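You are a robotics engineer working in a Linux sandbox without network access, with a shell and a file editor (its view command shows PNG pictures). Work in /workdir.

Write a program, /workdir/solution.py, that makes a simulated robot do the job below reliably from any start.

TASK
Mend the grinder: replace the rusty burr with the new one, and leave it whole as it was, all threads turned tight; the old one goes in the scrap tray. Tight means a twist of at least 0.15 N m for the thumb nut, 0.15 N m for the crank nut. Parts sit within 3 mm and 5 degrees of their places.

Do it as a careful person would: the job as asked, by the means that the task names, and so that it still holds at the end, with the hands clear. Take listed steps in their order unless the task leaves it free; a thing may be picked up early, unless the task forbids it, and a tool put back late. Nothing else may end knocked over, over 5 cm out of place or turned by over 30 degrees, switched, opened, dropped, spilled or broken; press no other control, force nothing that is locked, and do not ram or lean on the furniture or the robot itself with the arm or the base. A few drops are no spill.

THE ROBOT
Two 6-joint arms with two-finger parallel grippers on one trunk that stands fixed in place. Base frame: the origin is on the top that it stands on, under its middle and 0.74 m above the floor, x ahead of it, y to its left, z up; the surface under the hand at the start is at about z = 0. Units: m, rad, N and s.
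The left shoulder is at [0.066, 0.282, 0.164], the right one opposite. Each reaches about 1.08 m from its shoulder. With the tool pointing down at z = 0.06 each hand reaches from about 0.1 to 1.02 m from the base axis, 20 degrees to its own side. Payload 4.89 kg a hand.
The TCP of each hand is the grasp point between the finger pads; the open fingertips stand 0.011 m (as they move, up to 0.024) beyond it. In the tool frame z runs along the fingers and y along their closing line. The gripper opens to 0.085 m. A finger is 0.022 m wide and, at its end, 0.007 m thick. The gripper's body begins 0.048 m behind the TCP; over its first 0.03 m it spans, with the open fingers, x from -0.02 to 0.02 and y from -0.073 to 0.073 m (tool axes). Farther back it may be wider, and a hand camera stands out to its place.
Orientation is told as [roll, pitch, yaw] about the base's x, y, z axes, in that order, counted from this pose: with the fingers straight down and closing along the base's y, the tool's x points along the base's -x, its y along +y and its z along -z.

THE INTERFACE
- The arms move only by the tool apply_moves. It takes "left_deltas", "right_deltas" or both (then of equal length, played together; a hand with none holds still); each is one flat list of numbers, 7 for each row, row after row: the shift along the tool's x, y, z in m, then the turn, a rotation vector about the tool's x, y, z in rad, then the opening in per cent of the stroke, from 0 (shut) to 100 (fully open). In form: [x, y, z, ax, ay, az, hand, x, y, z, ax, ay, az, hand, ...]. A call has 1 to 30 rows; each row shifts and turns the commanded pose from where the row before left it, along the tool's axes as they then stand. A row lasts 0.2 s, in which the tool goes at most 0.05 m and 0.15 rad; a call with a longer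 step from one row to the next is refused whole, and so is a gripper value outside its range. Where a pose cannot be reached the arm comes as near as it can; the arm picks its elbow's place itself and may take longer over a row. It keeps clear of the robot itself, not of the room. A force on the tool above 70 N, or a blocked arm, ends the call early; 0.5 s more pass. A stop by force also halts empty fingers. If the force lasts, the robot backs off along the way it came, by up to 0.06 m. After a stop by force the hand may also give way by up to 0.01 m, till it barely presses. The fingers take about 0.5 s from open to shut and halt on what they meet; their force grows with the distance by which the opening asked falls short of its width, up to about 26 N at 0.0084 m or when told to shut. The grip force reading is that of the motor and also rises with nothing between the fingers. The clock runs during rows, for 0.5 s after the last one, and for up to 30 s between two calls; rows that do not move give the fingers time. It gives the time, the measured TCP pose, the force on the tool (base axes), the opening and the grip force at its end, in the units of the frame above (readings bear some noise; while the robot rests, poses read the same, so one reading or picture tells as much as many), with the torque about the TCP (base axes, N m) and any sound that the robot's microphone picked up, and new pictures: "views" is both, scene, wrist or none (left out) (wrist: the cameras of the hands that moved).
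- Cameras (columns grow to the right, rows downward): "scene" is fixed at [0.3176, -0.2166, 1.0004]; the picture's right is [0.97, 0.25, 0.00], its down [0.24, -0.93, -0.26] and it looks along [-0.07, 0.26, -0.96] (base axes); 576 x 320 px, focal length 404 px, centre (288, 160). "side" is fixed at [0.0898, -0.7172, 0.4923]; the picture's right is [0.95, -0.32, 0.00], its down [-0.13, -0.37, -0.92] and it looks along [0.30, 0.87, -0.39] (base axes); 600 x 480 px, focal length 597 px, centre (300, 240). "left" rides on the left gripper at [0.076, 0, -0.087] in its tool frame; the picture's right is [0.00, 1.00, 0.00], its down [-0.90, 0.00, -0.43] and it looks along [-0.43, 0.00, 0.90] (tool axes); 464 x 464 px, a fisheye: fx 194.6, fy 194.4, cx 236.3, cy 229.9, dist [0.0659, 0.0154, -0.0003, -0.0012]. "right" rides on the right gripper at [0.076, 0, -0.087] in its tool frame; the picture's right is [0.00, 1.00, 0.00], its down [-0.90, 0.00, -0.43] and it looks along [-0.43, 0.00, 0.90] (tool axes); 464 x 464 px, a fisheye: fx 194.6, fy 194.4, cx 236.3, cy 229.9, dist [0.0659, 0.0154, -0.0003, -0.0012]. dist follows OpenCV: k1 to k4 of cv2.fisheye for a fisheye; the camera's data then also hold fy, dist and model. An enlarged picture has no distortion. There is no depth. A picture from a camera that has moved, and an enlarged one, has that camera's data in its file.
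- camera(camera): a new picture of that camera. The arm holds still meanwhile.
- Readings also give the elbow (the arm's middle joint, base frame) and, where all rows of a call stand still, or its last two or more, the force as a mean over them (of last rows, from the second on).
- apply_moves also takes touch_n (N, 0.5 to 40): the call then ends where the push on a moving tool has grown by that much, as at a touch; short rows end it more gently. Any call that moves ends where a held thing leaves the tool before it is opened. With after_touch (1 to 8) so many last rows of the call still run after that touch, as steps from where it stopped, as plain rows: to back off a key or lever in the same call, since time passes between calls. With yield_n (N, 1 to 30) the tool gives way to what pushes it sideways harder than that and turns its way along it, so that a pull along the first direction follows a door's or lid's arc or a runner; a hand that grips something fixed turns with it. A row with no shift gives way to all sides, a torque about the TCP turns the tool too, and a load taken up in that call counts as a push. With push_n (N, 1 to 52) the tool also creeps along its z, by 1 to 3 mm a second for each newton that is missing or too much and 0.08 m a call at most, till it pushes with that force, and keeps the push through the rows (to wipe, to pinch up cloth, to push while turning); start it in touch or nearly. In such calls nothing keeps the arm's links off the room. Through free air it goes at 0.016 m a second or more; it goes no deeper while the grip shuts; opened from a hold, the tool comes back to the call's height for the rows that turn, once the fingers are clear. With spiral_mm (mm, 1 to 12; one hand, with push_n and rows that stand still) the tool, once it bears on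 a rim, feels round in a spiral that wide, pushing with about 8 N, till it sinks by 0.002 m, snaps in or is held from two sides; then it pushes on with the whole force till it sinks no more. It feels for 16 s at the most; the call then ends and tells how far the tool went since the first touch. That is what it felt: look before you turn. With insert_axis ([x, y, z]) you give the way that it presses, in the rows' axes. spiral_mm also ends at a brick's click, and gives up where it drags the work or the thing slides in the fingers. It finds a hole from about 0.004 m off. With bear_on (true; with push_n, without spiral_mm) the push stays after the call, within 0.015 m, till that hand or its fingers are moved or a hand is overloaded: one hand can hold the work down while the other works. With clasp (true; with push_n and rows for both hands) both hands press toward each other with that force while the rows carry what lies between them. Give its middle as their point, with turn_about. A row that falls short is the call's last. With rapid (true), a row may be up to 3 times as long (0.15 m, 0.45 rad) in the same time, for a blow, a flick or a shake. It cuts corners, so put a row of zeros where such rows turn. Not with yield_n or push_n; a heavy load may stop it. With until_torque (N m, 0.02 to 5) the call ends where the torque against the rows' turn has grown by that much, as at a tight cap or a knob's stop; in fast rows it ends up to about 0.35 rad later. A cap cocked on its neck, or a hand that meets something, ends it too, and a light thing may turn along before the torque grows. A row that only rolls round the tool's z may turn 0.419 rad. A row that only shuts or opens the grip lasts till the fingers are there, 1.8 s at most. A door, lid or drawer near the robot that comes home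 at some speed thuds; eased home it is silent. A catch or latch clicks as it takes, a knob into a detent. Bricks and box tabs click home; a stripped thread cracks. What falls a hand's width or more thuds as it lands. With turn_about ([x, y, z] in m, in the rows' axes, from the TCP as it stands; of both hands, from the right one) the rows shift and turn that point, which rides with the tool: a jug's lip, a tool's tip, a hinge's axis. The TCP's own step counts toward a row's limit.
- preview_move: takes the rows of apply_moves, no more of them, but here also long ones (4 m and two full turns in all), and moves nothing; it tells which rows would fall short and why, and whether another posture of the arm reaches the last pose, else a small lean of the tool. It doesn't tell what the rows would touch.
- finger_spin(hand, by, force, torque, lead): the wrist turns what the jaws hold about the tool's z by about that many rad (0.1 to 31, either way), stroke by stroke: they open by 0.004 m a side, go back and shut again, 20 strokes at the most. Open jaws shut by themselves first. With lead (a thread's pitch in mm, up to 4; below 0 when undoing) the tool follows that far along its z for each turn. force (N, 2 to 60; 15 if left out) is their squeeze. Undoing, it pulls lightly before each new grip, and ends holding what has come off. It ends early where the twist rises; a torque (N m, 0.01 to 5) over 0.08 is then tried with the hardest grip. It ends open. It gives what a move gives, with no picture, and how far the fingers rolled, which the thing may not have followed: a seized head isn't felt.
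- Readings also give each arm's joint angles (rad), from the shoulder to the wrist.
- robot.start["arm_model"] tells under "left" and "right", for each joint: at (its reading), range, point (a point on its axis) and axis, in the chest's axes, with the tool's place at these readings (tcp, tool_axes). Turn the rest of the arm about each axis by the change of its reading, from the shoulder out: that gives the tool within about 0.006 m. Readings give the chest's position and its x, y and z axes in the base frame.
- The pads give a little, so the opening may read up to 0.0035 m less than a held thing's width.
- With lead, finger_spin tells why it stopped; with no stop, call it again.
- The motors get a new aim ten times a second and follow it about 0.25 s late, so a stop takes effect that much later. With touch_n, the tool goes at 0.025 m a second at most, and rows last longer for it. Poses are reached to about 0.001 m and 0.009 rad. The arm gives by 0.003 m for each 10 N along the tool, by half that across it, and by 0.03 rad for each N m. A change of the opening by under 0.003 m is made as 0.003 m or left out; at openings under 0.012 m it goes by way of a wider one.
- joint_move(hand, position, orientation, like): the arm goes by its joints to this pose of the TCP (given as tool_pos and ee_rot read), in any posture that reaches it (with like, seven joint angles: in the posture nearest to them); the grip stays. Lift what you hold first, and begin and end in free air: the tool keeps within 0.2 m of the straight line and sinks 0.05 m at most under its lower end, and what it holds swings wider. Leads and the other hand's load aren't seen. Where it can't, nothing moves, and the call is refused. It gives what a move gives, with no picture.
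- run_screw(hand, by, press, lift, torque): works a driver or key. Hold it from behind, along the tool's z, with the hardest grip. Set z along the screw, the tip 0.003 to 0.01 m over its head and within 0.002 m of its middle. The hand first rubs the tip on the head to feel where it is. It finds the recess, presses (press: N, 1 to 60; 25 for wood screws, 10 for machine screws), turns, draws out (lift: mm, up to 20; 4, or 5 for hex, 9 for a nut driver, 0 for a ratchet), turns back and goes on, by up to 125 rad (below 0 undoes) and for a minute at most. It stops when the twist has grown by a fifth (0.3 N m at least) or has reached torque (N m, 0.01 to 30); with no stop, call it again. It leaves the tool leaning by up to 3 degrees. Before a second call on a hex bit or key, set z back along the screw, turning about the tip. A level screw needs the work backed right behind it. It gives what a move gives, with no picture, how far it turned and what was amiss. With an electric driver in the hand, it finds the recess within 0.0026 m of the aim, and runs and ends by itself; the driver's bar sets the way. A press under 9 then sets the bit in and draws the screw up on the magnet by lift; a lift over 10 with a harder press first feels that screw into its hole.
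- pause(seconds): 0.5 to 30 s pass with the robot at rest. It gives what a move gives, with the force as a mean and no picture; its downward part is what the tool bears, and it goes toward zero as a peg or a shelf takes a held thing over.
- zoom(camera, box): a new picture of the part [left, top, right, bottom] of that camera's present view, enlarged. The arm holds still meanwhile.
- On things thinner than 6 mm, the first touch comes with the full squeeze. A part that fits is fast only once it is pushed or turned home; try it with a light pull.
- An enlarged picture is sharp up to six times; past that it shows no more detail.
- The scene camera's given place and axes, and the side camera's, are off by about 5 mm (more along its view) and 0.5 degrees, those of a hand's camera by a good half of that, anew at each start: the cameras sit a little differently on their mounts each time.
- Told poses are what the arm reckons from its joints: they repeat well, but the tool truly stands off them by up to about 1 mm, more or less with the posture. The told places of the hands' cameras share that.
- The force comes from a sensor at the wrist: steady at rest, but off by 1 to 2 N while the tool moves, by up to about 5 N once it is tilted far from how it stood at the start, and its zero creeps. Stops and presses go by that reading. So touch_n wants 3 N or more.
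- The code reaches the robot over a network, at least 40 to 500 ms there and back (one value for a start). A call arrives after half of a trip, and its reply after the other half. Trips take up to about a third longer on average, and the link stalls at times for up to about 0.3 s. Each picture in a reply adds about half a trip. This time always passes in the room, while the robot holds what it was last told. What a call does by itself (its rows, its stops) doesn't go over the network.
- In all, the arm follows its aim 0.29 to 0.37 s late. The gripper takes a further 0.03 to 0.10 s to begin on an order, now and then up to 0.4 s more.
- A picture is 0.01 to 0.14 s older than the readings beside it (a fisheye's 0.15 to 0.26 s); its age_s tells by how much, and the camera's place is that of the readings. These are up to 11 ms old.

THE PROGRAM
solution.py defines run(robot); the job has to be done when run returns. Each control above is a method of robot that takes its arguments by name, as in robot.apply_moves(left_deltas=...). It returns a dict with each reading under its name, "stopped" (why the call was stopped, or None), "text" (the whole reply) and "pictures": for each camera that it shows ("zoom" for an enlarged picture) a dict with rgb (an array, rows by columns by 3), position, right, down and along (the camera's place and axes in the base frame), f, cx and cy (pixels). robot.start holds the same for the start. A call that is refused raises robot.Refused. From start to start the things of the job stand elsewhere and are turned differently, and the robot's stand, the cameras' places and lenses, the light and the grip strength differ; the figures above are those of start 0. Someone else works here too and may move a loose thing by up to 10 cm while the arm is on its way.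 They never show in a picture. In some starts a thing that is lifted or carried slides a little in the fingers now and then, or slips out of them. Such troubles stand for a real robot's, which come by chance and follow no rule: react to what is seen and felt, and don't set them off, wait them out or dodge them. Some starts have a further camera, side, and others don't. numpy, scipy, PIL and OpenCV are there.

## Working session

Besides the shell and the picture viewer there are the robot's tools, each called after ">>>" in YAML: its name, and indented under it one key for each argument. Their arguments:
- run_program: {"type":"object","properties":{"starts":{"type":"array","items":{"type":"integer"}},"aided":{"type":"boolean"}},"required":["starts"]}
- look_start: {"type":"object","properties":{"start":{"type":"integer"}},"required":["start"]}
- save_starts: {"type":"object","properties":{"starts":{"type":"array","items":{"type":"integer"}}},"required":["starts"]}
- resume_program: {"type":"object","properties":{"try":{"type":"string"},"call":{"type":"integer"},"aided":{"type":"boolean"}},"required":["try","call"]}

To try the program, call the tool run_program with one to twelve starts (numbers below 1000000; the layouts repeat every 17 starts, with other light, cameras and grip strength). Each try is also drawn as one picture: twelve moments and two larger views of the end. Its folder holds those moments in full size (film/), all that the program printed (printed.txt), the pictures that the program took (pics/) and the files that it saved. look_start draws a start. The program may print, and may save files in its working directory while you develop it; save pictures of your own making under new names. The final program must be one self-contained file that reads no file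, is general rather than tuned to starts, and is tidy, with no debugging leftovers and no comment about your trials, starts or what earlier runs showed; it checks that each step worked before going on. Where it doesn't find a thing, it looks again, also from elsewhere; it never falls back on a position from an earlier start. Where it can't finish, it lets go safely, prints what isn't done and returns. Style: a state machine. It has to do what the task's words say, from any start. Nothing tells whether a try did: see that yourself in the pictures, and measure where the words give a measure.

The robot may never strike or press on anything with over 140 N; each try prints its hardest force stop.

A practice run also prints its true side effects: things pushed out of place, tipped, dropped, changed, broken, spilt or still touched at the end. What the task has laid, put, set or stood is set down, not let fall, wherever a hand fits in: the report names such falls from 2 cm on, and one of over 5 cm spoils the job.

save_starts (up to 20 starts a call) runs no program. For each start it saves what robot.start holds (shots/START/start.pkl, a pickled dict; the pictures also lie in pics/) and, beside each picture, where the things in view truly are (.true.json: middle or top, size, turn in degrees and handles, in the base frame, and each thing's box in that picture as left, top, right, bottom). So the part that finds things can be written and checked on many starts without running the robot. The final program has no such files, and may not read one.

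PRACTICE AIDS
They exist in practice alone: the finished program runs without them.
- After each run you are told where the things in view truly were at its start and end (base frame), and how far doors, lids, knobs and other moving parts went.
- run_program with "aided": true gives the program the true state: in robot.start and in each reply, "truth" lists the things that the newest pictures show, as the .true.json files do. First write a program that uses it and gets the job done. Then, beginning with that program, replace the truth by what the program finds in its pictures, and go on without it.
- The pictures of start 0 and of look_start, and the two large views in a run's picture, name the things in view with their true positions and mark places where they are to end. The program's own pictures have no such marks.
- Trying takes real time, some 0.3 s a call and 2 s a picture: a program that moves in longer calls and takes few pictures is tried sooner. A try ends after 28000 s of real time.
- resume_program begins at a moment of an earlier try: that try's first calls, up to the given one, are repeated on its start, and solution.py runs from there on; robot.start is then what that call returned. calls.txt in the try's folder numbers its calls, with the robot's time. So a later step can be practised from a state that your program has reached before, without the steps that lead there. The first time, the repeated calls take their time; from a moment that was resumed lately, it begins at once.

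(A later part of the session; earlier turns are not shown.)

```bash
cd /workdir && cat src/50_arm.py src/55_sight.py
```

```text
# ---------------------------------------------------------------- an arm, its gripper and its camera

ROWS_PER_CALL = 30
ROUTE_MARGIN = 0.015
WORK_CENTRE = vec(0.34, 0, 0)
HOMES = {'left': tool_pose((0.42, 0.42, 0.40), 0), 'right': tool_pose((0.42, -0.38, 0.40), 0)}


class Link:
    """The robot, and its newest readings."""

    def __init__(self, robot):
        self.robot = robot
        self.readings = dict(robot.start)

    def call(self, control, **arguments):
        try:
            reply = getattr(self.robot, control)(**arguments)
        except self.robot.Refused as refusal:
            raise Trouble(f'{control} was refused: {refusal}')
        self.readings.update(reply)
        return reply


class Arm:
    def __init__(self, link, scene, side):
        self.link, self.scene, self.side = link, scene, side
        self.other = None
        self.aim = self.pose
        self.station = HOMES[side]
        self.width = min(self.reading('opening'), STROKE)
        self.load, self.hold, self.span = None, None, 0.0
        self.refused = []
        self.lens = View(link.readings['pictures'][side])
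        self.mount = self.pose.inverse() @ self.lens.told
        self.correction = ORIGIN
        self.table_tone = None
        self.at_rest = True

    # readings

    def reading(self, name):
        return self.link.readings[f'{self.side}_{name}']

    @property
    def pose(self):
        return Pose(vec(*self.reading('tool_pos')),
                    Rotation.from_euler('xyz', self.reading('ee_rot')).as_matrix() @ TOOL_DOWN)

    def rest(self):
        if not self.at_rest:
            self.link.call('pause', seconds=0.5)
            self.at_rest = True

    def force(self):
        self.rest()
        return vec(*self.reading('wrist_force'))

    def twist(self):
        self.rest()
        return self.reading('torque')[2]

    def picture(self, point=None, size=0.0):
        """A new picture; with a point, an enlarged one that reaches about size to each side of it."""
        self.rest()
        if point is None:
            picture = self.link.call('camera', camera=self.side)['pictures'][self.side]
        else:
            local = (self.pose @ self.mount @ self.correction).inverse().apply(point)
            half = np.clip(self.lens.focal[0] * size / np.linalg.norm(local), 39, 150)
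            pixel = self.lens.centre + self.lens.focal * image_plane(local, self.lens.dist)
            u, v = np.clip(pixel, half, len(self.lens.rgb) - half)
            box = [int(round(bound)) for bound in (u - half, v - half, u + half, v + half)]
            picture = self.link.call('zoom', camera=self.side, box=box)['pictures']['zoom']
        return View(picture, self.correction, self.pose, finger_blocks(self.reading('opening')))

    # planning

    def spheres(self, pose):
        posture = Posture(self.side, [pose])
        hand = posture.carried(np.vstack([HAND_SPHERES, finger_spheres(self.width)]))
        return np.hstack([hand, posture.wrist, posture.fore, posture.upper])[0]

    def room(self, poses, width=None, ignore=(), working=True):
        """The clearance along a run of tool poses; below zero where the arm cannot stand so.

        At working poses the fingers need only not touch, and the other arm counts as at its station.
        """
        posture = Posture(self.side, poses)
        if posture.slack < (0.05 if working else 0.0) or any(alike(a, b) for a in self.refused for b in poses):
            return -1.0
        ignore = (*ignore, self.load)
        fingers = posture.carried(finger_spheres(self.width if width is None else width))
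        hand = posture.carried(HAND_SPHERES)
        if working:
            above_table = np.hstack([fingers, hand, posture.wrist]) @ vec(0, 0, 1, -1)
            if min(self.scene.room(fingers, ignore), above_table.min()) < -0.0005:
                return -1.0
        else:
            load = placed(self.load.spheres, self.hold) if self.load else NOTHING
            hand = np.hstack([hand, fingers, posture.carried(load)])
        outer = np.hstack([hand, posture.wrist])
        whole = np.hstack([outer, posture.fore, posture.upper])
        return min(self.scene.room(whole, ignore),
                   gap(whole, self.other.spheres(self.other.station if working else self.other.aim)) - 0.02,
                   gap(outer, FIXTURES), gap(outer, posture.upper) - 0.015, gap(hand, posture.fore[:, :6]),
                   1.0 if working else float((hand @ vec(0, 0, 1, -1)).min()))

    def route(self, goal):
        """The lowest free way to the goal: straight up, across, straight down."""
        def room(poses):
            return self.room(poses, working=False)

        start = self.aim
        least_up, least_down = (min(ROUTE_MARGIN, room([pose])) - 0.003 for pose in (start, goal))
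        top = max(start.p[2], goal.p[2])
        for height in (*(top + np.arange(0, 0.36, 0.025)), *np.arange(top - 0.025, 0.1, -0.025)):
            over_start, over_goal = (Pose(at_height(pose.p, height), pose.R) for pose in (start, goal))
            up, down = glide(start, over_start), glide(over_goal, goal)
            if room(up) < least_up or room(down) < least_down:
                continue
            for bulge, whole_turns in itertools.product((0, 0.08, 0.16), (0, 1, -1)):
                across = glide(over_start, over_goal, whole_turns=whole_turns)
                if bulge:
                    middle = across[(len(across) - 1) // 2].shifted(vec(bulge, 0, 0))
                    across = glide(over_start, middle) + glide(middle, over_goal)
                if room([over_start] + across) >= ROUTE_MARGIN:
                    return up + [over_start] + across + [over_goal] + down
        raise NoRoom(f'the {self.side} arm finds no free way')

    def neutral_yaw(self, point):
        """The yaw of an upright tool at that point with its last joint in the middle of its range."""
        return float(Posture(self.side, [tool_pose(point, 0)]).azimuth[0])

    def effort(self, goal):
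        """Roughly how many rows it takes to get there."""
        rolls = [Posture(self.side, [pose]).roll[0] for pose in (self.aim, goal)]
        return max(np.linalg.norm(goal.p - self.aim.p) / 0.04, abs(rolls[0] - rolls[1]) / 0.14)

    # moving

    def play(self, poses, widths=None, **stops):
        """Go through the poses, one a row; returns why the move was stopped, or None."""
        widths = widths or [self.width] * len(poses)
        for first in range(0, len(poses), ROWS_PER_CALL):
            rows = []
            for pose, self.width in zip(poses[first:first + ROWS_PER_CALL], widths[first:]):
                step, self.aim = self.aim.inverse() @ pose, pose
                rows += [round(float(v), 6) for v in (*step.p, *rotvec_of(step.R), 100 * self.width / STROKE)]
            self.at_rest = False
            stopped = self.link.call('apply_moves', **{f'{self.side}_deltas': rows}, **stops)['stopped']
            if stopped:
                self.aim = self.pose
                return stopped
        return None

    def follow(self, poses):
        """Go through free air."""
        stopped = self.play(poses)
        self.check_load()
        if stopped:
            raise Trouble(f'the {self.side} arm was {stopped}')
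        if np.linalg.norm(self.pose.p - self.aim.p) > 0.008:
            self.refused.append(self.aim)
            self.aim = self.pose
            raise Trouble(f'the {self.side} arm fell short')

    def move(self, goal, step=0.03):
        self.follow(glide(self.aim, goal, step))

    def rise(self, height, step=0.03):
        self.move(self.aim.shifted(UP * height), step)

    def reach(self, goal, step=0.02):
        """Move there, and take out what the joints leave over."""
        self.move(goal, step)
        for _ in range(3):
            self.rest()
            error = goal.inverse() @ self.pose
            askew = np.linalg.norm(rotvec_of(error.R)) > 0.005
            if np.linalg.norm(error.p) < 0.0004 and not askew:
                break
            self.aim = Pose((self.pose.p + goal.p) / 2, self.pose.R if askew else goal.R)
            self.move(goal)

    def feel(self, goal, step=0.001, force=4.0):
        """Creep toward the goal; true if something was touched on the way."""
        return self.play(glide(self.aim, goal, step), touch_n=force) is not None

    def travel(self, goal):
        if np.linalg.norm(self.other.aim.p - self.other.station.p) > 0.02:
            self.other.follow(self.other.route(self.other.station))
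        self.follow(self.route(goal))

    def roll(self, angle, rise=0.0, rate=0.4, width=None, **stops):
        """Turn about the upright tool's axis, anticlockwise from above; a new width is set first."""
        count = max(1, math.ceil(abs(angle) / rate))
        poses = [self.aim @ Pose.upright(-UP * rise * i / count, -angle * i / count) for i in range(count + 1)]
        if Posture(self.side, poses).slack < 0:
            raise Trouble(f'the {self.side} wrist cannot turn that far')
        if width is None:
            return self.play(poses[1:], **stops)
        self.width = width
        return self.play(poses, **stops)

    def roll_open(self, angle, height, width):
        """Let go, and turn back to that true height; the commanded height creeps from grip to grip."""
        self.aim = Pose(at_height(self.aim.p, self.pose.p[2]), self.aim.R)
        self.roll(angle, height - self.pose.p[2], width=width)

    def open(self, width):
        self.load = None
        if abs(min(width, STROKE) - self.width) > 0.001:
            self.play([self.aim], [min(width, STROKE)])

    def grip(self, part, span=None):
        self.span = span or part.width
        self.play([self.aim], [0.0])
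        self.check_grip(part)

    def holds(self):
        return -0.005 < self.reading('opening') - self.span < 0.003

    def check_grip(self, part):
        if not self.holds():
            raise Trouble(f'the {part.name} is not in the {self.side} fingers')

    def check_load(self):
        if self.load:
            self.scene.poses[self.load] = self.pose @ self.hold
            self.check_grip(self.load)

    def take(self, part):
        """The gripped part now goes with the hand."""
        self.load, self.hold = part, self.pose.inverse() @ self.scene.poses[part]
        self.scene.mounted.discard(part)

    def carrying_to(self, pose):
        """The tool pose that brings the load to that pose."""
        return pose @ self.hold.inverse()

    # looking

    def viewpoint(self, point, height):
        """A tool pose with the camera that high over the point, or as nearly over it as there is room."""
        inward = unit(at_height(WORK_CENTRE - point, 0))
        options = []
        for offset in (UP * 0, UP * 0.06, inward * 0.07, inward * 0.14 + UP * 0.1):
            poses = [Pose(point + UP * height + offset - axes @ self.mount.p, axes)
                     for axes in (tool_axes(yaw, pitch) for pitch in (0.0, 0.45) for yaw in tool_yaw(self.aim) + turns(TURN, 12))]
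            options += sorted(poses, key=lambda pose: self.effort(pose) + 200 * (1 + pose.axis[2]))
        return choose(options, self.room_to_pass, f'place for the {self.side} camera to look from', ample=0.018)

    def look_down(self, point, height, size):
        """An enlarged picture from above the point."""
        self.travel(self.viewpoint(point, height))
        return self.picture(point, size)

    def room_to_pass(self, pose):
        """The clearance at a pose that a route is to end at."""
        posture = Posture(self.side, [pose])
        load = placed(self.load.spheres, self.hold) if self.load else NOTHING
        ends = posture.carried(np.vstack([finger_spheres(self.width), load]))
        return min(self.room([pose]), self.scene.room(ends, [self.load]))


def alike(a, b):
    return np.linalg.norm(a.p - b.p) < 0.03 and np.trace(a.R.T @ b.R) > 2.75


def choose(options, room, what, ample=0.025, least=0.004):
    """The first option with ample room, else the roomiest."""
    best, most = None, least
    for option in options:
        clearance = room(option)
        if clearance >= ample:
            return option
        if clearance > most:
            best, most = option, clearance
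    if best is None:
        raise NoRoom(f'there is no {what}')
    return best


# ---------------------------------------------------------------- finding things

FLAT = (0.003, 0.003, 0.0005, 0.002, 0.002, 0.05)
FIRM = (0.002, 0.002, 0.002, 0.04, 0.04, 0.05)
LOOSE = (0.003, 0.003, 0.003, 0.09, 0.09, 0.09)
WIDE_WINDOWS = (14, 11, 8, 6, 4, 3, 2.5, 2.5)


def best_of(fits):
    """Of (pose, match) pairs, the one that matches best."""
    return max(fits, key=lambda pair: pair[1])


def fit(shape, view, guess, radius, yaws=(0.0,), freedom=FLAT, cell=0.0005, count=2):
    """Search round a guessed pose, turned by each of the yaws, and refine: (pose, match)."""
    attitude = Pose(np.zeros(3), guess.R)
    places = search(view.outline(shape, guess).placed(attitude), view, guess.p, radius, yaws, cell, count, 4 * cell)
    return best_of(refine(shape, [view], place @ attitude, freedom) for place, _ in places)


def spot(part, view, attitudes, centre, radius, count):
    """Likely poses of a part that lies in one of these attitudes on the level of centre: (pose, score)."""
    cell = max(0.0008, part.size / 45)
    found = []
    for axes in attitudes:
        lying = part.lying(axes, centre)
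        middle = lying.apply(part.middle)
        about_middle = lying.shifted(-middle)
        outline = part.shape.seen_from(about_middle.inverse().apply(vec(0.001, 0, 0.25))).placed(about_middle)
        period = part.period if abs(axes[2, 2]) > 0.99 else TURN
        yaws = turns(period, max(1, round(period * part.size / cell / 4)))
        found += [(place @ about_middle, score)
                  for place, score in search(outline, view, middle, radius, yaws, cell, count, 5 * cell)]
    return sorted(found, key=lambda pair: -pair[1])


def resolve(part, views, guess):
    """The pose of a part that lies anyhow near the guess, from two close views: (pose, match)."""
    if part.period in (TURN, TURN / 2):
        tilts = [(x, y) for y in (-60, -30, 0, 30, 60) for x in range(0, 360 if part is CRANK else 181, 30)]
    else:
        tilts = [(x, 0) for x in range(15, 180, 15)]
    middle = guess.apply(part.middle)
    level = at_height(middle, part.foot(guess))
    starts = [pose for pose, _ in spot(part, views[0], part.rests, level, 0.012, 1)]
    starts += [pose for pose, _ in spot(part, views[0], tipped(*tilts), level, 0.012, 1)[:5]]
    freedom = (0.003, 0.003, 0.003, 0.15, 0.15, 0.15)
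    fits = []
    for start in starts:
        pose, _ = refine(part.shape, views[:1], start, (0.003, 0.003, 0.003, 0.05, 0.05, 0.05))
        ray = unit(views[0].pose.p - pose.apply(part.middle))
        rises = [pose.shifted(ray * rise) for rise in np.arange(-0.024, 0.049, 0.004)]
        pose = max(rises, key=lambda risen: refine(part.shape, views[1:], risen, (0.001,) * 3 + (0.02,) * 3, (8, 4))[1])
        fits.append(refine(part.shape, views, pose, freedom, WIDE_WINDOWS))
    return refine(part.shape, views, best_of(fits)[0], freedom)


def nearest_twin(pose, other, period):
    """The pose, turned by its symmetry to lie nearest to the other one."""
    yaw = (pose.inverse() @ other).yaw
    return pose.spun(yaw - wrap(yaw, period) if period else yaw)


def solve_mounting(sightings, guess):
    """A hand camera's mounting error, and a point's place, from views of that point at a known height."""
    def unpack(x):
        return Pose(x[:3] * 0.004, rotation(x[3:6] * 0.005)), guess + x[6:] * [0.01, 0.01, 0.0001]

    def misfit(x):
        correction, point = unpack(x)
        errors = [image_plane((camera @ correction).inverse().apply(point)) - image_plane(local)
                  for camera, local in sightings]
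        return np.concatenate([np.ravel(errors) / 0.001, x])

    solution = least_squares(misfit, np.zeros(9))
    return (*unpack(solution.x), float(np.abs(solution.fun[:-9]).max()) * 0.001)
```

```bash
cd /workdir && cat src/60_eyes.py src/63_grasps.py
```

```text
# ---------------------------------------------------------------- looking

LOOKOUTS = [{'right': tool_pose((0.38, -0.12, 0.38), 0), 'left': tool_pose((0.38, 0.18, 0.38), 0)},
            {'right': tool_pose((0.32, -0.26, 0.38), -0.5), 'left': tool_pose((0.32, 0.3, 0.38), 0.5)},
            {'right': tool_pose((0.46, 0.0, 0.42), 0.4), 'left': tool_pose((0.46, 0.08, 0.42), -0.4)}]
CALIBRATION_VIEWS = [(2.1, (0.05, 0.03, 0.05)), (2.1, (0, 0, 0.05)), (0, (0, 0, 0.05)), (0, (0, 0, 0.1)),
                     (0, (0.076, 0, 0.06)), (-2.1, (0, 0, 0.05)), (-2.1, (0.05, -0.03, 0.05))]
TILE = 0.16
TILES = [vec(x, y, 0) for x in np.arange(0.08, 0.6, TILE) for y in np.arange(-0.44, 0.6, TILE)]


class Eyes:
    """Finds and measures things with the hand cameras, and keeps the scene up to date."""

    def __init__(self, scene, arms):
        self.scene, self.poses, self.arms = scene, scene.poses, arms

    @staticmethod
    def accept(name, pose, match, least):
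        if match < least:
            raise Trouble(f'the {name} is not seen where it should be')
        return pose

    def look(self, point, height, size, arm=None):
        """An enlarged picture from above, by that arm if it has room, else by the nearer one: (arm, view)."""
        first = arm or self.arms[int(point[1] < -0.05)]
        try:
            return first, first.look_down(point, height, size)
        except NoRoom:
            return first.other, first.other.look_down(point, height, size)

    # the large things

    def outline(self, thing):
        """A large thing's edges as seen from above; for the box, with what is mounted on it."""
        if thing is not BOX:
            return thing.shape
        seated = {part for part in self.scene.mounted - {SPINDLE} if part not in self.poses or self.scene.seated(part)}
        edges = [BOX.shape, ring(0.0215, BOX_TOP, 20)]
        if HOPPER in seated:
            edges[1] = HOPPER.shape.seen_from(UP * 0.3).only(slice(None, None, 3)).placed(Pose.upright(UP * BOX_TOP))
        for nut_, x in zip(THUMB_NUTS, (STUD_RADIUS, -STUD_RADIUS)):
            edges.append(ring(0.012, THUMB_NUT_TOP, 16, x=x) if nut_ in seated else ring(0.003, STUD_TOP, 16, -1, x))
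        return joined(edges)

    def scan(self, things):
        """Find large things anywhere on the table, from one lookout after another."""
        def best_in(thing, arm, view):
            if thing in (TRAY, BOARD):
                view = view.coloured(RED if thing is TRAY else GREY, arm.table_tone)
            yaws, cell = (turns(TURN, 120), 0.006) if thing is LEAFLET else (turns(math.pi, 36), 0.0035)
            return search(self.outline(thing), view, vec(0.38, 0, 0), 0.5, yaws, cell, layer=0.002)[0]

        found = {}
        for lookout in LOOKOUTS:
            views = []
            for arm in self.arms[::-1]:
                arm.travel(lookout[arm.side])
                views.append((arm, arm.picture()))
                arm.table_tone = views[-1][1].table_tone()
            for thing in set(things) - set(found):
                pose, score = best_of(best_in(thing, arm, view) for arm, view in views)
                if score > 0.42:
                    found[thing] = pose
            if len(found) == len(things):
                return found
        raise Trouble('not in sight: ' + ', '.join(thing.name for thing in things if thing not in found))

    def survey(self):
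        self.poses.clear()
        self.poses.update(self.scan([BOX, TRAY, BOARD, LEAFLET]))
        self.poses[SPINDLE] = self.poses[BOX].shifted(UP * SPINDLE_TOP)
        for part in self.scene.mounted - {SPINDLE}:
            self.poses[part] = self.scene.seat(part)

    def locate(self, thing, arm=None):
        """Measure the box, the tray or the board; if it has been moved, look for it."""
        def measure(guess):
            outline = self.outline(thing)
            _, view = self.look(at_height(guess.p, outline.points[0, 2]), 0.29, 0.115, arm)
            return fit(outline, view, guess, 0.02, around(0, 0.15, 11), cell=0.001)

        least = 0.45
        pose, match = measure(self.poses[thing])
        if match < least:
            pose, match = measure(nearest_twin(self.scan([thing])[thing], self.poses[thing], math.pi))
        pose = Pose.upright(at_height(self.accept(thing.name, pose, match, least).p, 0), pose.yaw)
        if thing is BOX:
            self.scene.move_box(pose)
        self.poses[thing] = pose

    # the spindle and what is on it

    def locate_crank(self, arm):
        """The way that the mounted crank points."""
        self.locate(BOX, arm)
        hub = self.scene.seat(CRANK).p
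        arm, view = self.look(at_height(hub, BOX_TOP), 0.29, 0.13, arm)
        pose, _ = search(CRANK_ARM, view.coloured(RED, arm.table_tone), hub, 0.001, turns(TURN, 180), 0.001)[0]
        pose, match = refine(CRANK_ARM, [view], Pose.upright(hub, pose.yaw), (0, 0.0005, 0.001, 0, 0.02, 0.05))
        self.point_crank(self.accept(CRANK.name, pose, match, 0.3).yaw)

    def point_crank(self, yaw):
        for thing in (SPINDLE, CRANK):
            self.poses[thing] = Pose.upright(self.poses[thing].p, yaw)

    def locate_spindle(self, arm):
        """The place of the bare spindle, and the turn of its square."""
        self.locate(BOX, arm)
        guess = self.poses[SPINDLE]
        _, view = self.look(guess.p, 0.15, 0.02, arm)
        pose, match = fit(SPINDLE.shape, view, guess, 0.008, around(0, math.pi / 4, 19), cell=0.0003)
        self.accept(SPINDLE.name, pose, match, 0.45)
        self.poses[SPINDLE] = Pose.upright(at_height(pose.p, SPINDLE_TOP), pose.yaw)

    def locate_screw(self, arm, nut_):
        """The seat of a nut, from the tip of its screw."""
        seat = self.scene.seat(nut_)
        tip = Pose.upright(at_height(seat.p, STUD_TOP if nut_ in THUMB_NUTS else SPINDLE_TOP))
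        tip, match = fit(SCREW_TIP, arm.look_down(tip.p, 0.15, 0.02), tip, 0.005, cell=0.0003)
        return Pose(at_height(self.accept(f'screw of the {nut_.name}', tip, match, 0.3).p, seat.p[2]), seat.R)

    def calibrate(self, arm):
        """Measure how a hand camera sits, by looking at the crank nut from all round."""
        nut_pose = Pose.upright(self.poses[CRANK_NUT].p)
        neutral, sightings = arm.neutral_yaw(nut_pose.p), []
        for turn, offset in CALIBRATION_VIEWS:
            arm.travel(tool_pose(nut_pose.spun(neutral + turn).apply(offset), neutral + turn))
            view = arm.picture(nut_pose.p, 0.025)
            ray = unit(nut_pose.p - view.pose.p)
            seen, match = best_of(fit(CRANK_NUT.shape, view, nut_pose.shifted(depth * ray), 0.015,
                                      freedom=(0.003, 0.003, 0.004, 0, 0, 0), count=1) for depth in around(0, 0.012, 5))
            if match > 0.45:
                sightings.append((view.told, view.pose.inverse().apply(seen.p)))
        if len(sightings) < 5:
            raise Trouble(f'the {arm.side} camera does not see the crank nut well')
        correction, nut_top, error = solve_mounting(sightings, nut_pose.p)
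        if error > 0.006:
            raise Trouble(f'the views of the {arm.side} camera do not agree')
        arm.correction = correction
        self.poses[CRANK_NUT] = Pose.upright(nut_top)

    # the parts

    def sight(self, arm, part, freedom=None):
        """Measure a part again from where the hand stands."""
        guess = self.poses[part]
        freedom = freedom or (LOOSE if part is CRANK else FLAT if guess.tilt < 0.02 else FIRM)
        view = arm.picture(guess.apply(part.middle), 0.7 * part.size + 0.012)
        pose, match = best_of([refine(part.shape, [view], guess, freedom, WIDE_WINDOWS),
                               fit(part.shape, view, guess, 0.01, around(0, 0.16, 9) if part.period else (0,), freedom)])
        self.poses[part] = nearest_twin(self.accept(part.name, pose, match, 0.42), guess, part.period)

    def measure_load(self, arm):
        """See how the load sits in the fingers, where it may have slid or swung."""
        part, guess = arm.load, arm.pose @ arm.hold
        view = arm.picture(guess.apply(part.middle), 0.6 * part.size + 0.01)
        starts = [guess.shifted(arm.pose.R @ vec(x, 0, 0) + UP * z) for x in around(0, 0.003, 3) for z in (0.003, 0, -0.003, -0.007)]
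        pose, match = best_of(refine(part.shape, [view], start, LOOSE, WIDE_WINDOWS) for start in starts)
        self.poses[part] = nearest_twin(self.accept(f'held {part.name}', pose, match, 0.35), guess, part.period)
        arm.hold = arm.pose.inverse() @ self.poses[part]

    def possible(self, part, pose):
        """Whether a part could lie there: not sunk into anything, and not just another part that is known."""
        middle = pose.apply(part.middle)
        others = [thing for thing in self.poses if thing is not part]
        floor = BOX_TOP if self.scene.over(BOX, middle, -0.008) else 0.0
        propped = self.scene.room(placed(part.spheres, pose), [part]) < 0.008
        return (floor - 0.006 < part.foot(pose) and (propped or part.foot(pose) < 0.006)
                and gap(np.append(middle, 0)[None], FIXTURES) > 0
                and all(np.linalg.norm(middle - self.poses[other].apply(other.middle)) > 0.012 for other in others
                        if isinstance(other, Part) and (other.period == part.period or other is CRANK))
                and self.scene.room(np.append(middle, 0)[None], [thing for thing in self.poses if thing is not LEAFLET]) > 0)

    def inspect(self, part, guess):
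        """Look closely from two places; true if the part is there, however it lies."""
        middle, size = guess.apply(part.middle), part.size + 0.016
        try:
            arm, view = self.look(middle, 0.15 + part.size, size)
            aside = [arm.aim.shifted(0.07 * heading(bearing(view.pose.p - middle) + turn) + UP * z)
                     for z in (0, 0.05) for turn in (math.pi, 2.3, -2.3, 1.57, -1.57, 0.8, -0.8, 0)]
            arm.travel(choose(aside, arm.room_to_pass, 'second place to look from'))
        except NoRoom:
            return False
        pose, match = resolve(part, [view, arm.picture(middle, size)], guess)
        if match < 0.55 or not self.possible(part, pose):
            return False
        self.poses[part] = nearest_twin(pose, guess, part.period)
        return True

    def suspects(self, part, centre, radius):
        """Poses near the centre at which something looks like the part: (pose, match)."""
        levels = [0.0]
        if self.scene.over(BOX, centre, radius):
            levels += [BOX_TOP] + [HOPPER_RIM] * (HOPPER in self.scene.mounted and part is CRANK)
        try:
            _, view = self.look(centre, 0.32, radius + 0.5 * part.size + 0.01)
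        except NoRoom:
            return []
        poses = [pose for level in levels for pose, _ in spot(part, view, part.rests, at_height(centre, level), radius, 6)]
        fits = [refine(part.shape, [view], pose, (0.002, 0.002, 0.002, 0.08, 0.08, 0.08)) for pose in poses]
        return [(pose, match) for pose, match in fits if match > 0.45 and self.possible(part, pose)]

    def hunt(self, part, near):
        """Search the table for a part, outward from a point; true if it is found."""
        tiles = sorted(TILES, key=lambda tile: flat_distance(tile, near))
        tried = []
        for batch in ([at_height(near, 0)], tiles[:4], tiles[4:12], tiles[12:]):
            suspects = [suspect for tile in batch for suspect in self.suspects(part, tile, 0.55 * TILE)]
            limit = len(tried) + 1 + min(len(batch), 4)
            for pose, _ in sorted(suspects, key=lambda pair: -pair[1]):
                middle = pose.apply(part.middle)
                if len(tried) < limit and all(np.linalg.norm(middle - place) > 0.01 for place in tried):
                    tried.append(middle)
                    if self.inspect(part, pose):
                        return True
        return False


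# ---------------------------------------------------------------- grasps: poses of the tool in a part's axes

FINGER_PLAY = 0.02
BURR_LEAN, THUMB_NUT_SWING = 0.87, 0.62
GRIP_HEIGHTS = {CRANK_NUT: 0.011, THUMB_NUTS[0]: 0.0155, THUMB_NUTS[1]: 0.0155}


def usual_grasps(part):
    """The grasps with which a part goes on and comes off.

    At a burr the hand leans, camera on top, so that the spindle passes between the camera and the fingers.
    """
    if part in NUTS:
        return [tool_pose(UP * GRIP_HEIGHTS[part], yaw) for yaw in turns(TURN, 12)]
    if part in BURRS:
        return [tool_pose((0, 0, -0.013), yaw, BURR_LEAN).backed(0.012) for yaw in turns(TURN, 24)]
    if part is HOPPER:
        return [tool_pose((0, 0, 0.096), yaw) for yaw in (0, math.pi)]
    return [tool_pose((0.028, 0, 0.01), 0)]


def clear_of_part(part, grasp, span):
    """Whether the hand can come in to that grasp, and shut, without meeting the rest of the part."""
    points = grasp.inverse().apply(part.shape.points)
    coming = np.vstack([points + UP * back for back in np.arange(0, 0.04, 0.008)])
    return not (any(block.holds(points).any() for block in finger_blocks(span + 0.002))
                or any(block.holds(coming).any() for block in finger_blocks(span + FINGER_PLAY - 0.004))
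                or gap(HAND_SPHERES, np.column_stack([points, np.zeros(len(points))])) < 0.003)


def handle_grasp(part, pose, goal, axes):
    """With the tool's axes given: the grasp that covers most of the part's handle, and how much of it.

    The fingertips stay off the ground both where the part lies (pose) and where it is to stand (goal).
    """
    x, lower, upper, span = part.handle
    handle, tip = pose.apply(np.linspace((x, 0, lower), (x, 0, upper), 5)), fingertip(span)
    ground, options = part.foot(pose), []
    for across, depth in itertools.product(around(0, 0.008, 9), (0, 0.001, 0.002, 0.004, 0.006, 0.009, 0.013, 0.018)):
        tool = Pose(handle.mean(0) + axes @ vec(across, 0, depth - tip), axes)
        grasp = pose.inverse() @ tool
        if lowest_fingertip(tool, span) > ground + 0.001 and lowest_fingertip(goal @ grasp, span) > -0.002:
            on_pad = tool.inverse().apply(handle)
            inset = np.minimum(0.011 - np.abs(on_pad[:, 0]), tip - on_pad[:, 2])
            options.append((grasp, float(np.clip(inset / 0.005, 0, 1).mean())))
    options.sort(key=lambda option: -option[1])
    return next((option for option in options[:12] if clear_of_part(part, option[0], span)), (None, 0.0))


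def righting_grasps(part, pose, tilt):
    """Grasps by which the part can be tipped about the fingers' closing line to lie at that tilt.

    Returns (grasp, the part's new axes), the best first.
    """
    lean = bearing(pose.axis)
    found = []
    for yaw in lean + turns(TURN, 2 if math.sin(pose.tilt) > 0.15 else 12):
        toward = heading(lean if math.sin(pose.tilt) > 0.15 else yaw)
        for side in (1, -1) if tilt and pose.tilt > 2.9 else (1,):
            axes = swing(pose.axis, side * toward * math.sin(tilt) + UP * math.cos(tilt)) @ pose.R
            if tilt and part in (CRANK, HOPPER) and abs(axes[2, 0]) > 0.2:
                continue
            goal = part.lying(axes, np.zeros(3))
            for pitch in around(0, 1.3, 21):
                tool = tool_axes(yaw, pitch)
                slant = max(abs(pitch), math.acos(np.clip(-(axes @ pose.R.T @ tool)[2, 2], -1, 1)))
                grasp, cover = handle_grasp(part, pose, goal, tool) if slant < 1.35 else (None, 0.0)
                if cover > 0.3:
                    found.append((cover - 0.5 * slant, grasp, axes))
    return [option[1:] for option in sorted(found, key=lambda option: -option[0])]
```

```bash
cd /workdir && cat src/65_hands.py
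```

```text
# ---------------------------------------------------------------- handling

SPOTS = [vec(x, y, 0) for x in np.arange(0.1, 0.61, 0.025) for y in np.arange(-0.4, 0.41, 0.025)]
KNOB_LEAN, KNOB_YAWS = -1.13, -0.96 + 0.17 * vec(0, -1, 1, -2, 2, -3, 3, -4, 4, -5, -6, -7)
PROOF_TWIST, FIRM_TWIST = 0.18, 0.34


class Hands:
    """Plans and makes the moves that handle the parts."""

    def __init__(self, scene, arms, eyes):
        self.scene, self.poses, self.eyes = scene, scene.poses, eyes
        self.arms = self.left, self.right = arms

    # planning

    def hand_at(self, part, pose, grasp, span):
        """The tool's pose for a grasp, raised if the fingertips would meet what the part lies on."""
        tool = pose @ grasp
        if part in self.scene.mounted:
            return tool
        return tool.shifted(UP * max(0.0, part.foot(pose) + 0.001 - lowest_fingertip(tool, span)))

    def hand_on_nut(self, nut_, pose, turn=0.0):
        """The tool's pose on a mounted nut, turned that far from the middle of its stroke."""
        middle = self.left.neutral_yaw(pose.p) if nut_ is CRANK_NUT else self.scene.seat(nut_).yaw + math.pi
        return tool_pose(pose.p + UP * GRIP_HEIGHTS[nut_], middle + turn)

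    def pick_room(self, arm, part, pose, grasp, span):
        tool = self.hand_at(part, pose, grasp, span)
        return arm.room([tool, tool.backed(0.04), tool.shifted(UP * 0.03)], span + FINGER_PLAY, [part])

    def work_room(self, arm, part, grasp, pose):
        """The clearance for a hand that puts a part on at that pose, or takes it off there."""
        if part is CRANK_NUT:
            return 1.0 if arm is self.left else -1.0
        if part in THUMB_NUTS:
            tools = [self.hand_on_nut(part, pose, turn) for turn in around(0, THUMB_NUT_SWING, 3)]
        else:
            way = self.scene.entry(part) + 0.02 if self.scene.hangs(part, pose) else 0.04
            tools = [(pose @ grasp).shifted(UP * z) for z in np.linspace(0, way, 3)]
        return arm.room(tools, part.width + 0.012, [part, TRAY, *self.scene.mounted])

    def destinations(self, part):
        if part is OLD_BURR:
            return [part.lying(rotation(UP * yaw), at_height(self.poses[TRAY].p, TRAY_FLOOR)) for yaw in turns(TURN, 16)]
        seat = self.scene.seat(part)
        if part is CRANK:
            return [nearest_twin(seat, Pose.upright(seat.p, KNOB_YAWS[0]), TURN / 4)]
        return [seat.spun(yaw) for yaw in turns(TURN, 4 if part is NEW_BURR else 1)]

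    def plan(self, part, pose, destinations, ample=0.025):
        """The arm and grasp with room to take the part at that pose and to bring it to one of the destinations."""
        def room(option):
            arm, grasp = option
            if self.scene.hangs(part, pose):
                taking = self.work_room(arm, part, grasp, pose)
            else:
                taking = self.pick_room(arm, part, pose, grasp, part.width)
            if taking < 0 or not destinations:
                return taking
            return min(taking, max(self.work_room(arm, part, grasp, place) for place in destinations))

        options = [(arm, grasp) for arm in (self.arms[::-1] if part is OLD_BURR else self.arms)
                   for grasp in sorted(usual_grasps(part), key=lambda grasp: arm.effort(pose @ grasp))]
        return choose(options, room, f'way to grip the {part.name}', ample)

    def free_place(self, arm, part, grasp, span, axes):
        """A pose on the table with those axes, at any yaw, where the hand can leave the part and take it again."""
        start = self.poses[part].apply(part.middle)
        outward = 1 if arm is self.left else -1
        spots = sorted(SPOTS, key=lambda spot: flat_distance(spot, start) - 0.2 * np.clip(outward * (spot - start)[1], -0.1, 0.1))
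        attitudes = [part.lying(rotation(UP * 0.52 * step) @ axes, np.zeros(3)) for step in (0, 1, -1, 2, -2, 3, -3, 4, -4, 6)]
        burr_room = placed(NEW_BURR.spheres, self.poses[NEW_BURR]) if NEW_BURR in self.poses and part is not NEW_BURR else NOTHING

        def room(pose):
            spheres = placed(part.spheres, pose)
            free = min(self.scene.room(spheres, [part]) - 0.015, gap(spheres, FIXTURES) - 0.07, gap(spheres, burr_room) - 0.07)
            if free > 0.004:
                tool = (pose @ grasp).shifted(UP * 0.004)
                free = min(free, arm.room([tool, tool.backed(0.05)], span + 0.03, [part]) - 0.01)
            if free > 0.004 and pose.tilt < 0.1:
                try:
                    self.plan(part, pose, self.destinations(part), 0.008)
                except NoRoom:
                    return -1.0
            return free

        return choose((attitude.shifted(spot) for spot in spots for attitude in attitudes), room,
                      f'free place for the {part.name}', ample=0.018)

    # picking up and setting down

    def approach(self, arm, part, grasp, span, look=True):
        """Hover by the part, measure it again, and bring the open fingers round it."""
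        arm.open(span + FINGER_PLAY)
        tool = self.hand_at(part, self.poses[part], grasp, span)
        arm.travel(choose((tool.backed(back) for back in (0.04, 0.055, 0.07, 0.09, 0.12)), arm.room_to_pass,
                          f'way to the {part.name}', ample=ROUTE_MARGIN, least=0.0))
        if look:
            self.eyes.sight(arm, part)
            tool = self.hand_at(part, self.poses[part], grasp, span)
        arm.reach(tool.backed(0.024 if part in BURRS else 0.016))
        if arm.feel(tool, step=0.004, force=6):
            raise Trouble(f'the fingers met something at the {part.name}')
        arm.reach(tool)

    def lift(self, arm, part):
        """Lift the gripped part, warily while it is on the spindle or on its stud."""
        way = 0.0
        if part in self.scene.mounted:
            way = max(0.0, self.scene.seat(part).p[2] + self.scene.entry(part) - self.poses[part].p[2]) + 0.004
        arm.take(part)
        start = arm.aim
        if way and arm.feel(start.shifted(UP * way), step=0.004, force=9):
            arm.check_load()
            raise Trouble(f'the {part.name} does not come free')
        arm.move(start.shifted(UP * (way + 0.016)), 0.012)

    def pick(self, arm, part, grasp, span, look=True):
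        self.approach(arm, part, grasp, span, look)
        arm.grip(part, span)
        self.lift(arm, part)

    def lower(self, arm, pose, step):
        """Lower the load toward a pose till it bears; returns how far above that pose it has stopped."""
        arm.feel(arm.carrying_to(pose.shifted(-UP * 0.002)), step, force=5)
        arm.check_load()
        return self.poses[arm.load].p[2] - pose.p[2]

    def let_go(self, arm, part):
        """Open, draw back, and see how the part stands."""
        arm.open(arm.span + 0.014)
        arm.move(arm.aim.backed(0.045), 0.015)
        self.eyes.sight(arm, part, LOOSE)

    def set_down(self, arm, pose):
        part = arm.load
        arm.travel(arm.carrying_to(pose.shifted(UP * (0.03 if self.scene.over(TRAY, pose.p) else 0.018))))
        self.eyes.measure_load(arm)
        arm.reach(arm.carrying_to(pose.shifted(UP * 0.007)))
        if self.lower(arm, pose, 0.001) > 0.0045:
            self.eyes.measure_load(arm)
            if self.poses[part].p[2] - pose.p[2] > 0.006:
                self.poses[Thing('obstacle', None, part.spheres)] = pose
                raise Trouble(f'the {part.name} met something before it stood')
        self.poses[part] = pose
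        self.let_go(arm, part)
        seen = self.poses[part]
        if pose.tilt < 0.02 and seen.tilt < 0.1 and part is not CRANK:
            self.poses[part] = Pose.upright(at_height(seen.p, pose.p[2]), seen.yaw)

    def lay_down(self, arm):
        """As a last resort: straight down till the load bears, and let go."""
        try:
            arm.feel(Pose(at_height(arm.aim.p, 0.02), arm.aim.R), step=0.005, force=6)
            arm.open(arm.span + 0.014)
            arm.move(arm.aim.backed(0.06))
        except Trouble as trouble:
            print(f'Letting go: {trouble}')

    def park(self, arm):
        """Set the load down on a free patch of the table, lying as it is held."""
        part, pose = arm.load, self.poses[arm.load]
        rest = min(part.rests, key=lambda axes: abs(math.acos(axes[2, 2]) - pose.tilt))
        tilt = 0.0 if pose.tilt < 0.7 else math.acos(rest[2, 2])
        axes = swing(pose.axis, heading(bearing(pose.axis)) * math.sin(tilt) + UP * math.cos(tilt)) @ pose.R
        self.set_down(arm, self.free_place(arm, part, arm.hold.inverse(), arm.span, axes))

    def stand_up(self, part):
        """Bring a part that lies badly to a free patch: upright if one grasp can do that, else on its side."""
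        pose, span = self.poses[part], part.handle[-1]
        for tilt in (0.0, math.acos(part.rests[1][2, 2]), math.acos(part.rests[-1][2, 2])):
            options = [(arm, grasp, axes) for grasp, axes in righting_grasps(part, pose, tilt) for arm in self.arms
                       if self.pick_room(arm, part, pose, grasp, span) > 0.004]
            for arm, grasp, axes in options[:8]:
                try:
                    place = self.free_place(arm, part, grasp, span, axes)
                except NoRoom:
                    continue
                self.pick(arm, part, grasp, span)
                self.set_down(arm, place)
                return
        raise NoRoom(f'there is no way to take up the {part.name}')

    def insert(self, arm, seat, entry):
        """Lower the load onto its seat from that height above it, feeling for the way if it catches."""
        part = arm.load
        arm.travel(arm.carrying_to(seat.shifted(UP * (entry + 0.022))))
        self.eyes.measure_load(arm)
        arm.reach(arm.carrying_to(seat.shifted(UP * (entry + 0.005))))
        twist = 0.015 if part is HOPPER else 0.05
        targets = [seat, seat]
        for size in (1, 2):
            targets += [seat.spun(side * size * twist) for side in (1, -1) if part not in NUTS]
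            targets += [seat.shifted(0.001 * size * heading(turn)) for turn in turns(TURN, 6)]
        for attempt, target in enumerate(targets):
            if attempt:
                arm.rise(0.003)
                if attempt % 4 == 1:
                    self.eyes.measure_load(arm)
                arm.reach(arm.carrying_to(target.shifted(UP * (self.poses[part].p[2] - seat.p[2]))))
            if self.lower(arm, target, 0.002) < 0.0018:
                self.scene.mounted.add(part)
                return
        raise Trouble(f'the {part.name} does not go onto its seat')

    def come_away(self, arm):
        """Get clear of things after a trouble. A load that is still in the fingers, and free, stays there."""
        part = arm.load
        if part and arm.holds():
            if self.scene.hangs(part, self.poses[part]):
                self.scene.mounted.add(part)
            try:
                return self.lift(arm, part)
            except Trouble:
                self.scene.mounted.add(part)
        arm.open(max(arm.width, arm.reading('opening') + 0.012))
        if arm.room([arm.aim], working=False) < ROUTE_MARGIN:
            arm.feel(arm.aim.backed(0.06), step=0.005, force=12)

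    # the crank as a handle on the spindle

    def swing_crank(self, yaw):
        """Turn the crank to point that way, by its nut and only the way that tightens it."""
        angle = (self.poses[CRANK].yaw - yaw) % TURN
        count = math.ceil(angle / 5.4)
        self.approach_nut(self.left, CRANK_NUT, angle / count / 2)
        for stroke in range(count):
            if stroke:
                self.left.roll(angle / count)
            self.left.grip(CRANK_NUT)
            self.left.roll(-angle / count, rate=0.25)
            self.left.open(CRANK_NUT.width + 0.01)
        self.left.rise(0.045)
        self.eyes.locate_crank(self.left)

    def knob_pose(self, yaw):
        return tool_pose(at_height(self.poses[SPINDLE].p + heading(yaw) * 0.088, 0.216), yaw + math.pi, KNOB_LEAN)

    def knob_room(self, yaw):
        """The clearance for the right hand at the knob, while the left one is at the crank nut."""
        pose = self.knob_pose(yaw)
        self.left.station = self.hand_on_nut(CRANK_NUT, self.scene.seat(CRANK_NUT))
        room = self.right.room([pose, pose.backed(0.06)], 0.045, [CRANK])
        self.left.station = HOMES['left']
        return room

    def knob_yaw(self):
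        return choose(KNOB_YAWS, self.knob_room, 'way to hold the knob', ample=0.02)

    def hold_knob(self):
        """The right fingers go round the knob, so that the spindle cannot turn."""
        pose = self.knob_pose(self.poses[CRANK].yaw)
        self.right.open(0.05)
        self.right.travel(pose.backed(0.06))
        self.right.move(pose.backed(0.03))
        if self.right.feel(pose, step=0.005, force=8):
            raise Trouble('the right fingers met something at the knob')
        self.right.open(0.027)
        self.right.station = pose

    def free_knob(self):
        self.right.open(0.05)
        self.right.move(self.right.aim.backed(0.06), 0.015)
        self.right.station = HOMES['right']

    # threads

    def approach_nut(self, arm, nut_, turn):
        """Bring the open fingers round a mounted nut, turned that far from the middle of their stroke."""
        pose = self.poses[nut_] = Pose.upright(self.poses[nut_].p)
        first = turn if nut_ is CRANK_NUT else 0.0
        self.approach(arm, nut_, pose.inverse() @ self.hand_on_nut(nut_, pose, first), nut_.width)
        if first != turn:
            arm.roll(turn, width=nut_.width + 0.008)

    def nut_height(self, nut_):
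        return self.scene.seat(nut_).p[2] + PITCH * np.clip(THREAD_TURNS - self.scene.turns[nut_], 0, THREAD_TURNS)

    def stroke(self, arm, nut_, angle, rate=0.4, **stops):
        """Grip the nut and turn it anticlockwise, following its thread; returns how far, and whether it resisted."""
        start, before = arm.aim, self.nut_height(nut_)
        self.scene.turns[nut_] -= angle / TURN
        rise = self.nut_height(nut_) - before
        if stops:
            arm.grip(nut_)
            arm.rest()
        arm.span = nut_.width
        resisted = arm.roll(angle, rise, rate, None if stops else 0.0, **stops) is not None
        done = wrap(tool_yaw(arm.aim) - tool_yaw(start) - angle / 2) + angle / 2
        self.scene.turns[nut_] += (angle - done) / TURN
        self.poses[nut_] = Pose.upright(at_height(self.poses[nut_].p, self.nut_height(nut_)))
        arm.check_grip(nut_)
        return done, resisted

    def turn_back(self, arm, nut_, angle):
        arm.roll_open(-angle, self.nut_height(nut_) + GRIP_HEIGHTS[nut_], nut_.width + 0.008)

    def comes_free(self, arm):
        """Pull lightly on the gripped nut; if the thread still holds it, go back."""
        start, before = arm.aim, arm.force()[2]
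        for rise, limit in ((0.003, 3.0), (0.007, 2.0)):
            arm.move(start.shifted(UP * rise), 0.001)
            if before - arm.force()[2] > limit:
                arm.move(start, 0.002)
                return False
        return True

    def unscrew(self, arm, nut_):
        """Turn a nut off stroke by stroke, and lift it away."""
        span = 5.6 if nut_ is CRANK_NUT else 2 * THUMB_NUT_SWING
        self.approach_nut(arm, nut_, -span / 2)
        due = -0.3
        while self.scene.turns[nut_] > -7:
            done, _ = self.stroke(arm, nut_, span)
            if self.scene.turns[nut_] <= due:
                if self.comes_free(arm):
                    self.scene.turns[nut_] = 0.0
                    self.poses[nut_] = Pose.upright(arm.pose.p - UP * GRIP_HEIGHTS[nut_])
                    self.lift(arm, nut_)
                    return arm.roll(-span / 2) if nut_ in THUMB_NUTS else None
                due = self.scene.turns[nut_] - 0.7
            self.turn_back(arm, nut_, done)
        raise Trouble(f'the {nut_.name} does not come off')

    def start_nut(self, arm, seat):
        """Put the held nut onto the start of its thread, and take a fresh grip for the first stroke."""
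        nut_ = arm.load
        first = 2.8 if nut_ is CRANK_NUT else 0.0
        held = Pose.upright(seat.p + UP * PITCH * THREAD_TURNS, self.poses[nut_].yaw)
        self.insert(arm, held.spun(tool_yaw(self.hand_on_nut(nut_, seat, first)) - tool_yaw(arm.aim)), 0.006)
        arm.load, self.scene.turns[nut_] = None, 0.0
        if nut_ in THUMB_NUTS:
            self.turn_back(arm, nut_, -THUMB_NUT_SWING)

    def screw_tight(self, arm, nut_):
        """Run a nut down, then give it firm strokes till it has resisted the proof twist three times."""
        span = 5.6 if nut_ is CRANK_NUT else 2 * THUMB_NUT_SWING
        while (to_go := (THREAD_TURNS - 0.3 - self.scene.turns[nut_]) * TURN) > 0.1:
            done, resisted = self.stroke(arm, nut_, -min(span, to_go), until_torque=FIRM_TWIST)
            self.turn_back(arm, nut_, done)
            if resisted:
                break
        proofs = 0
        for _ in range(20):
            self.turn_back(arm, nut_, self.stroke(arm, nut_, -0.7, 0.08, until_torque=FIRM_TWIST)[0])
            done, resisted = self.stroke(arm, nut_, -0.4, 0.06, until_torque=PROOF_TWIST)
            proofs += resisted
            if proofs == 3:
                return
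            self.turn_back(arm, nut_, done)
        raise Trouble(f'the {nut_.name} does not grow tight')
```

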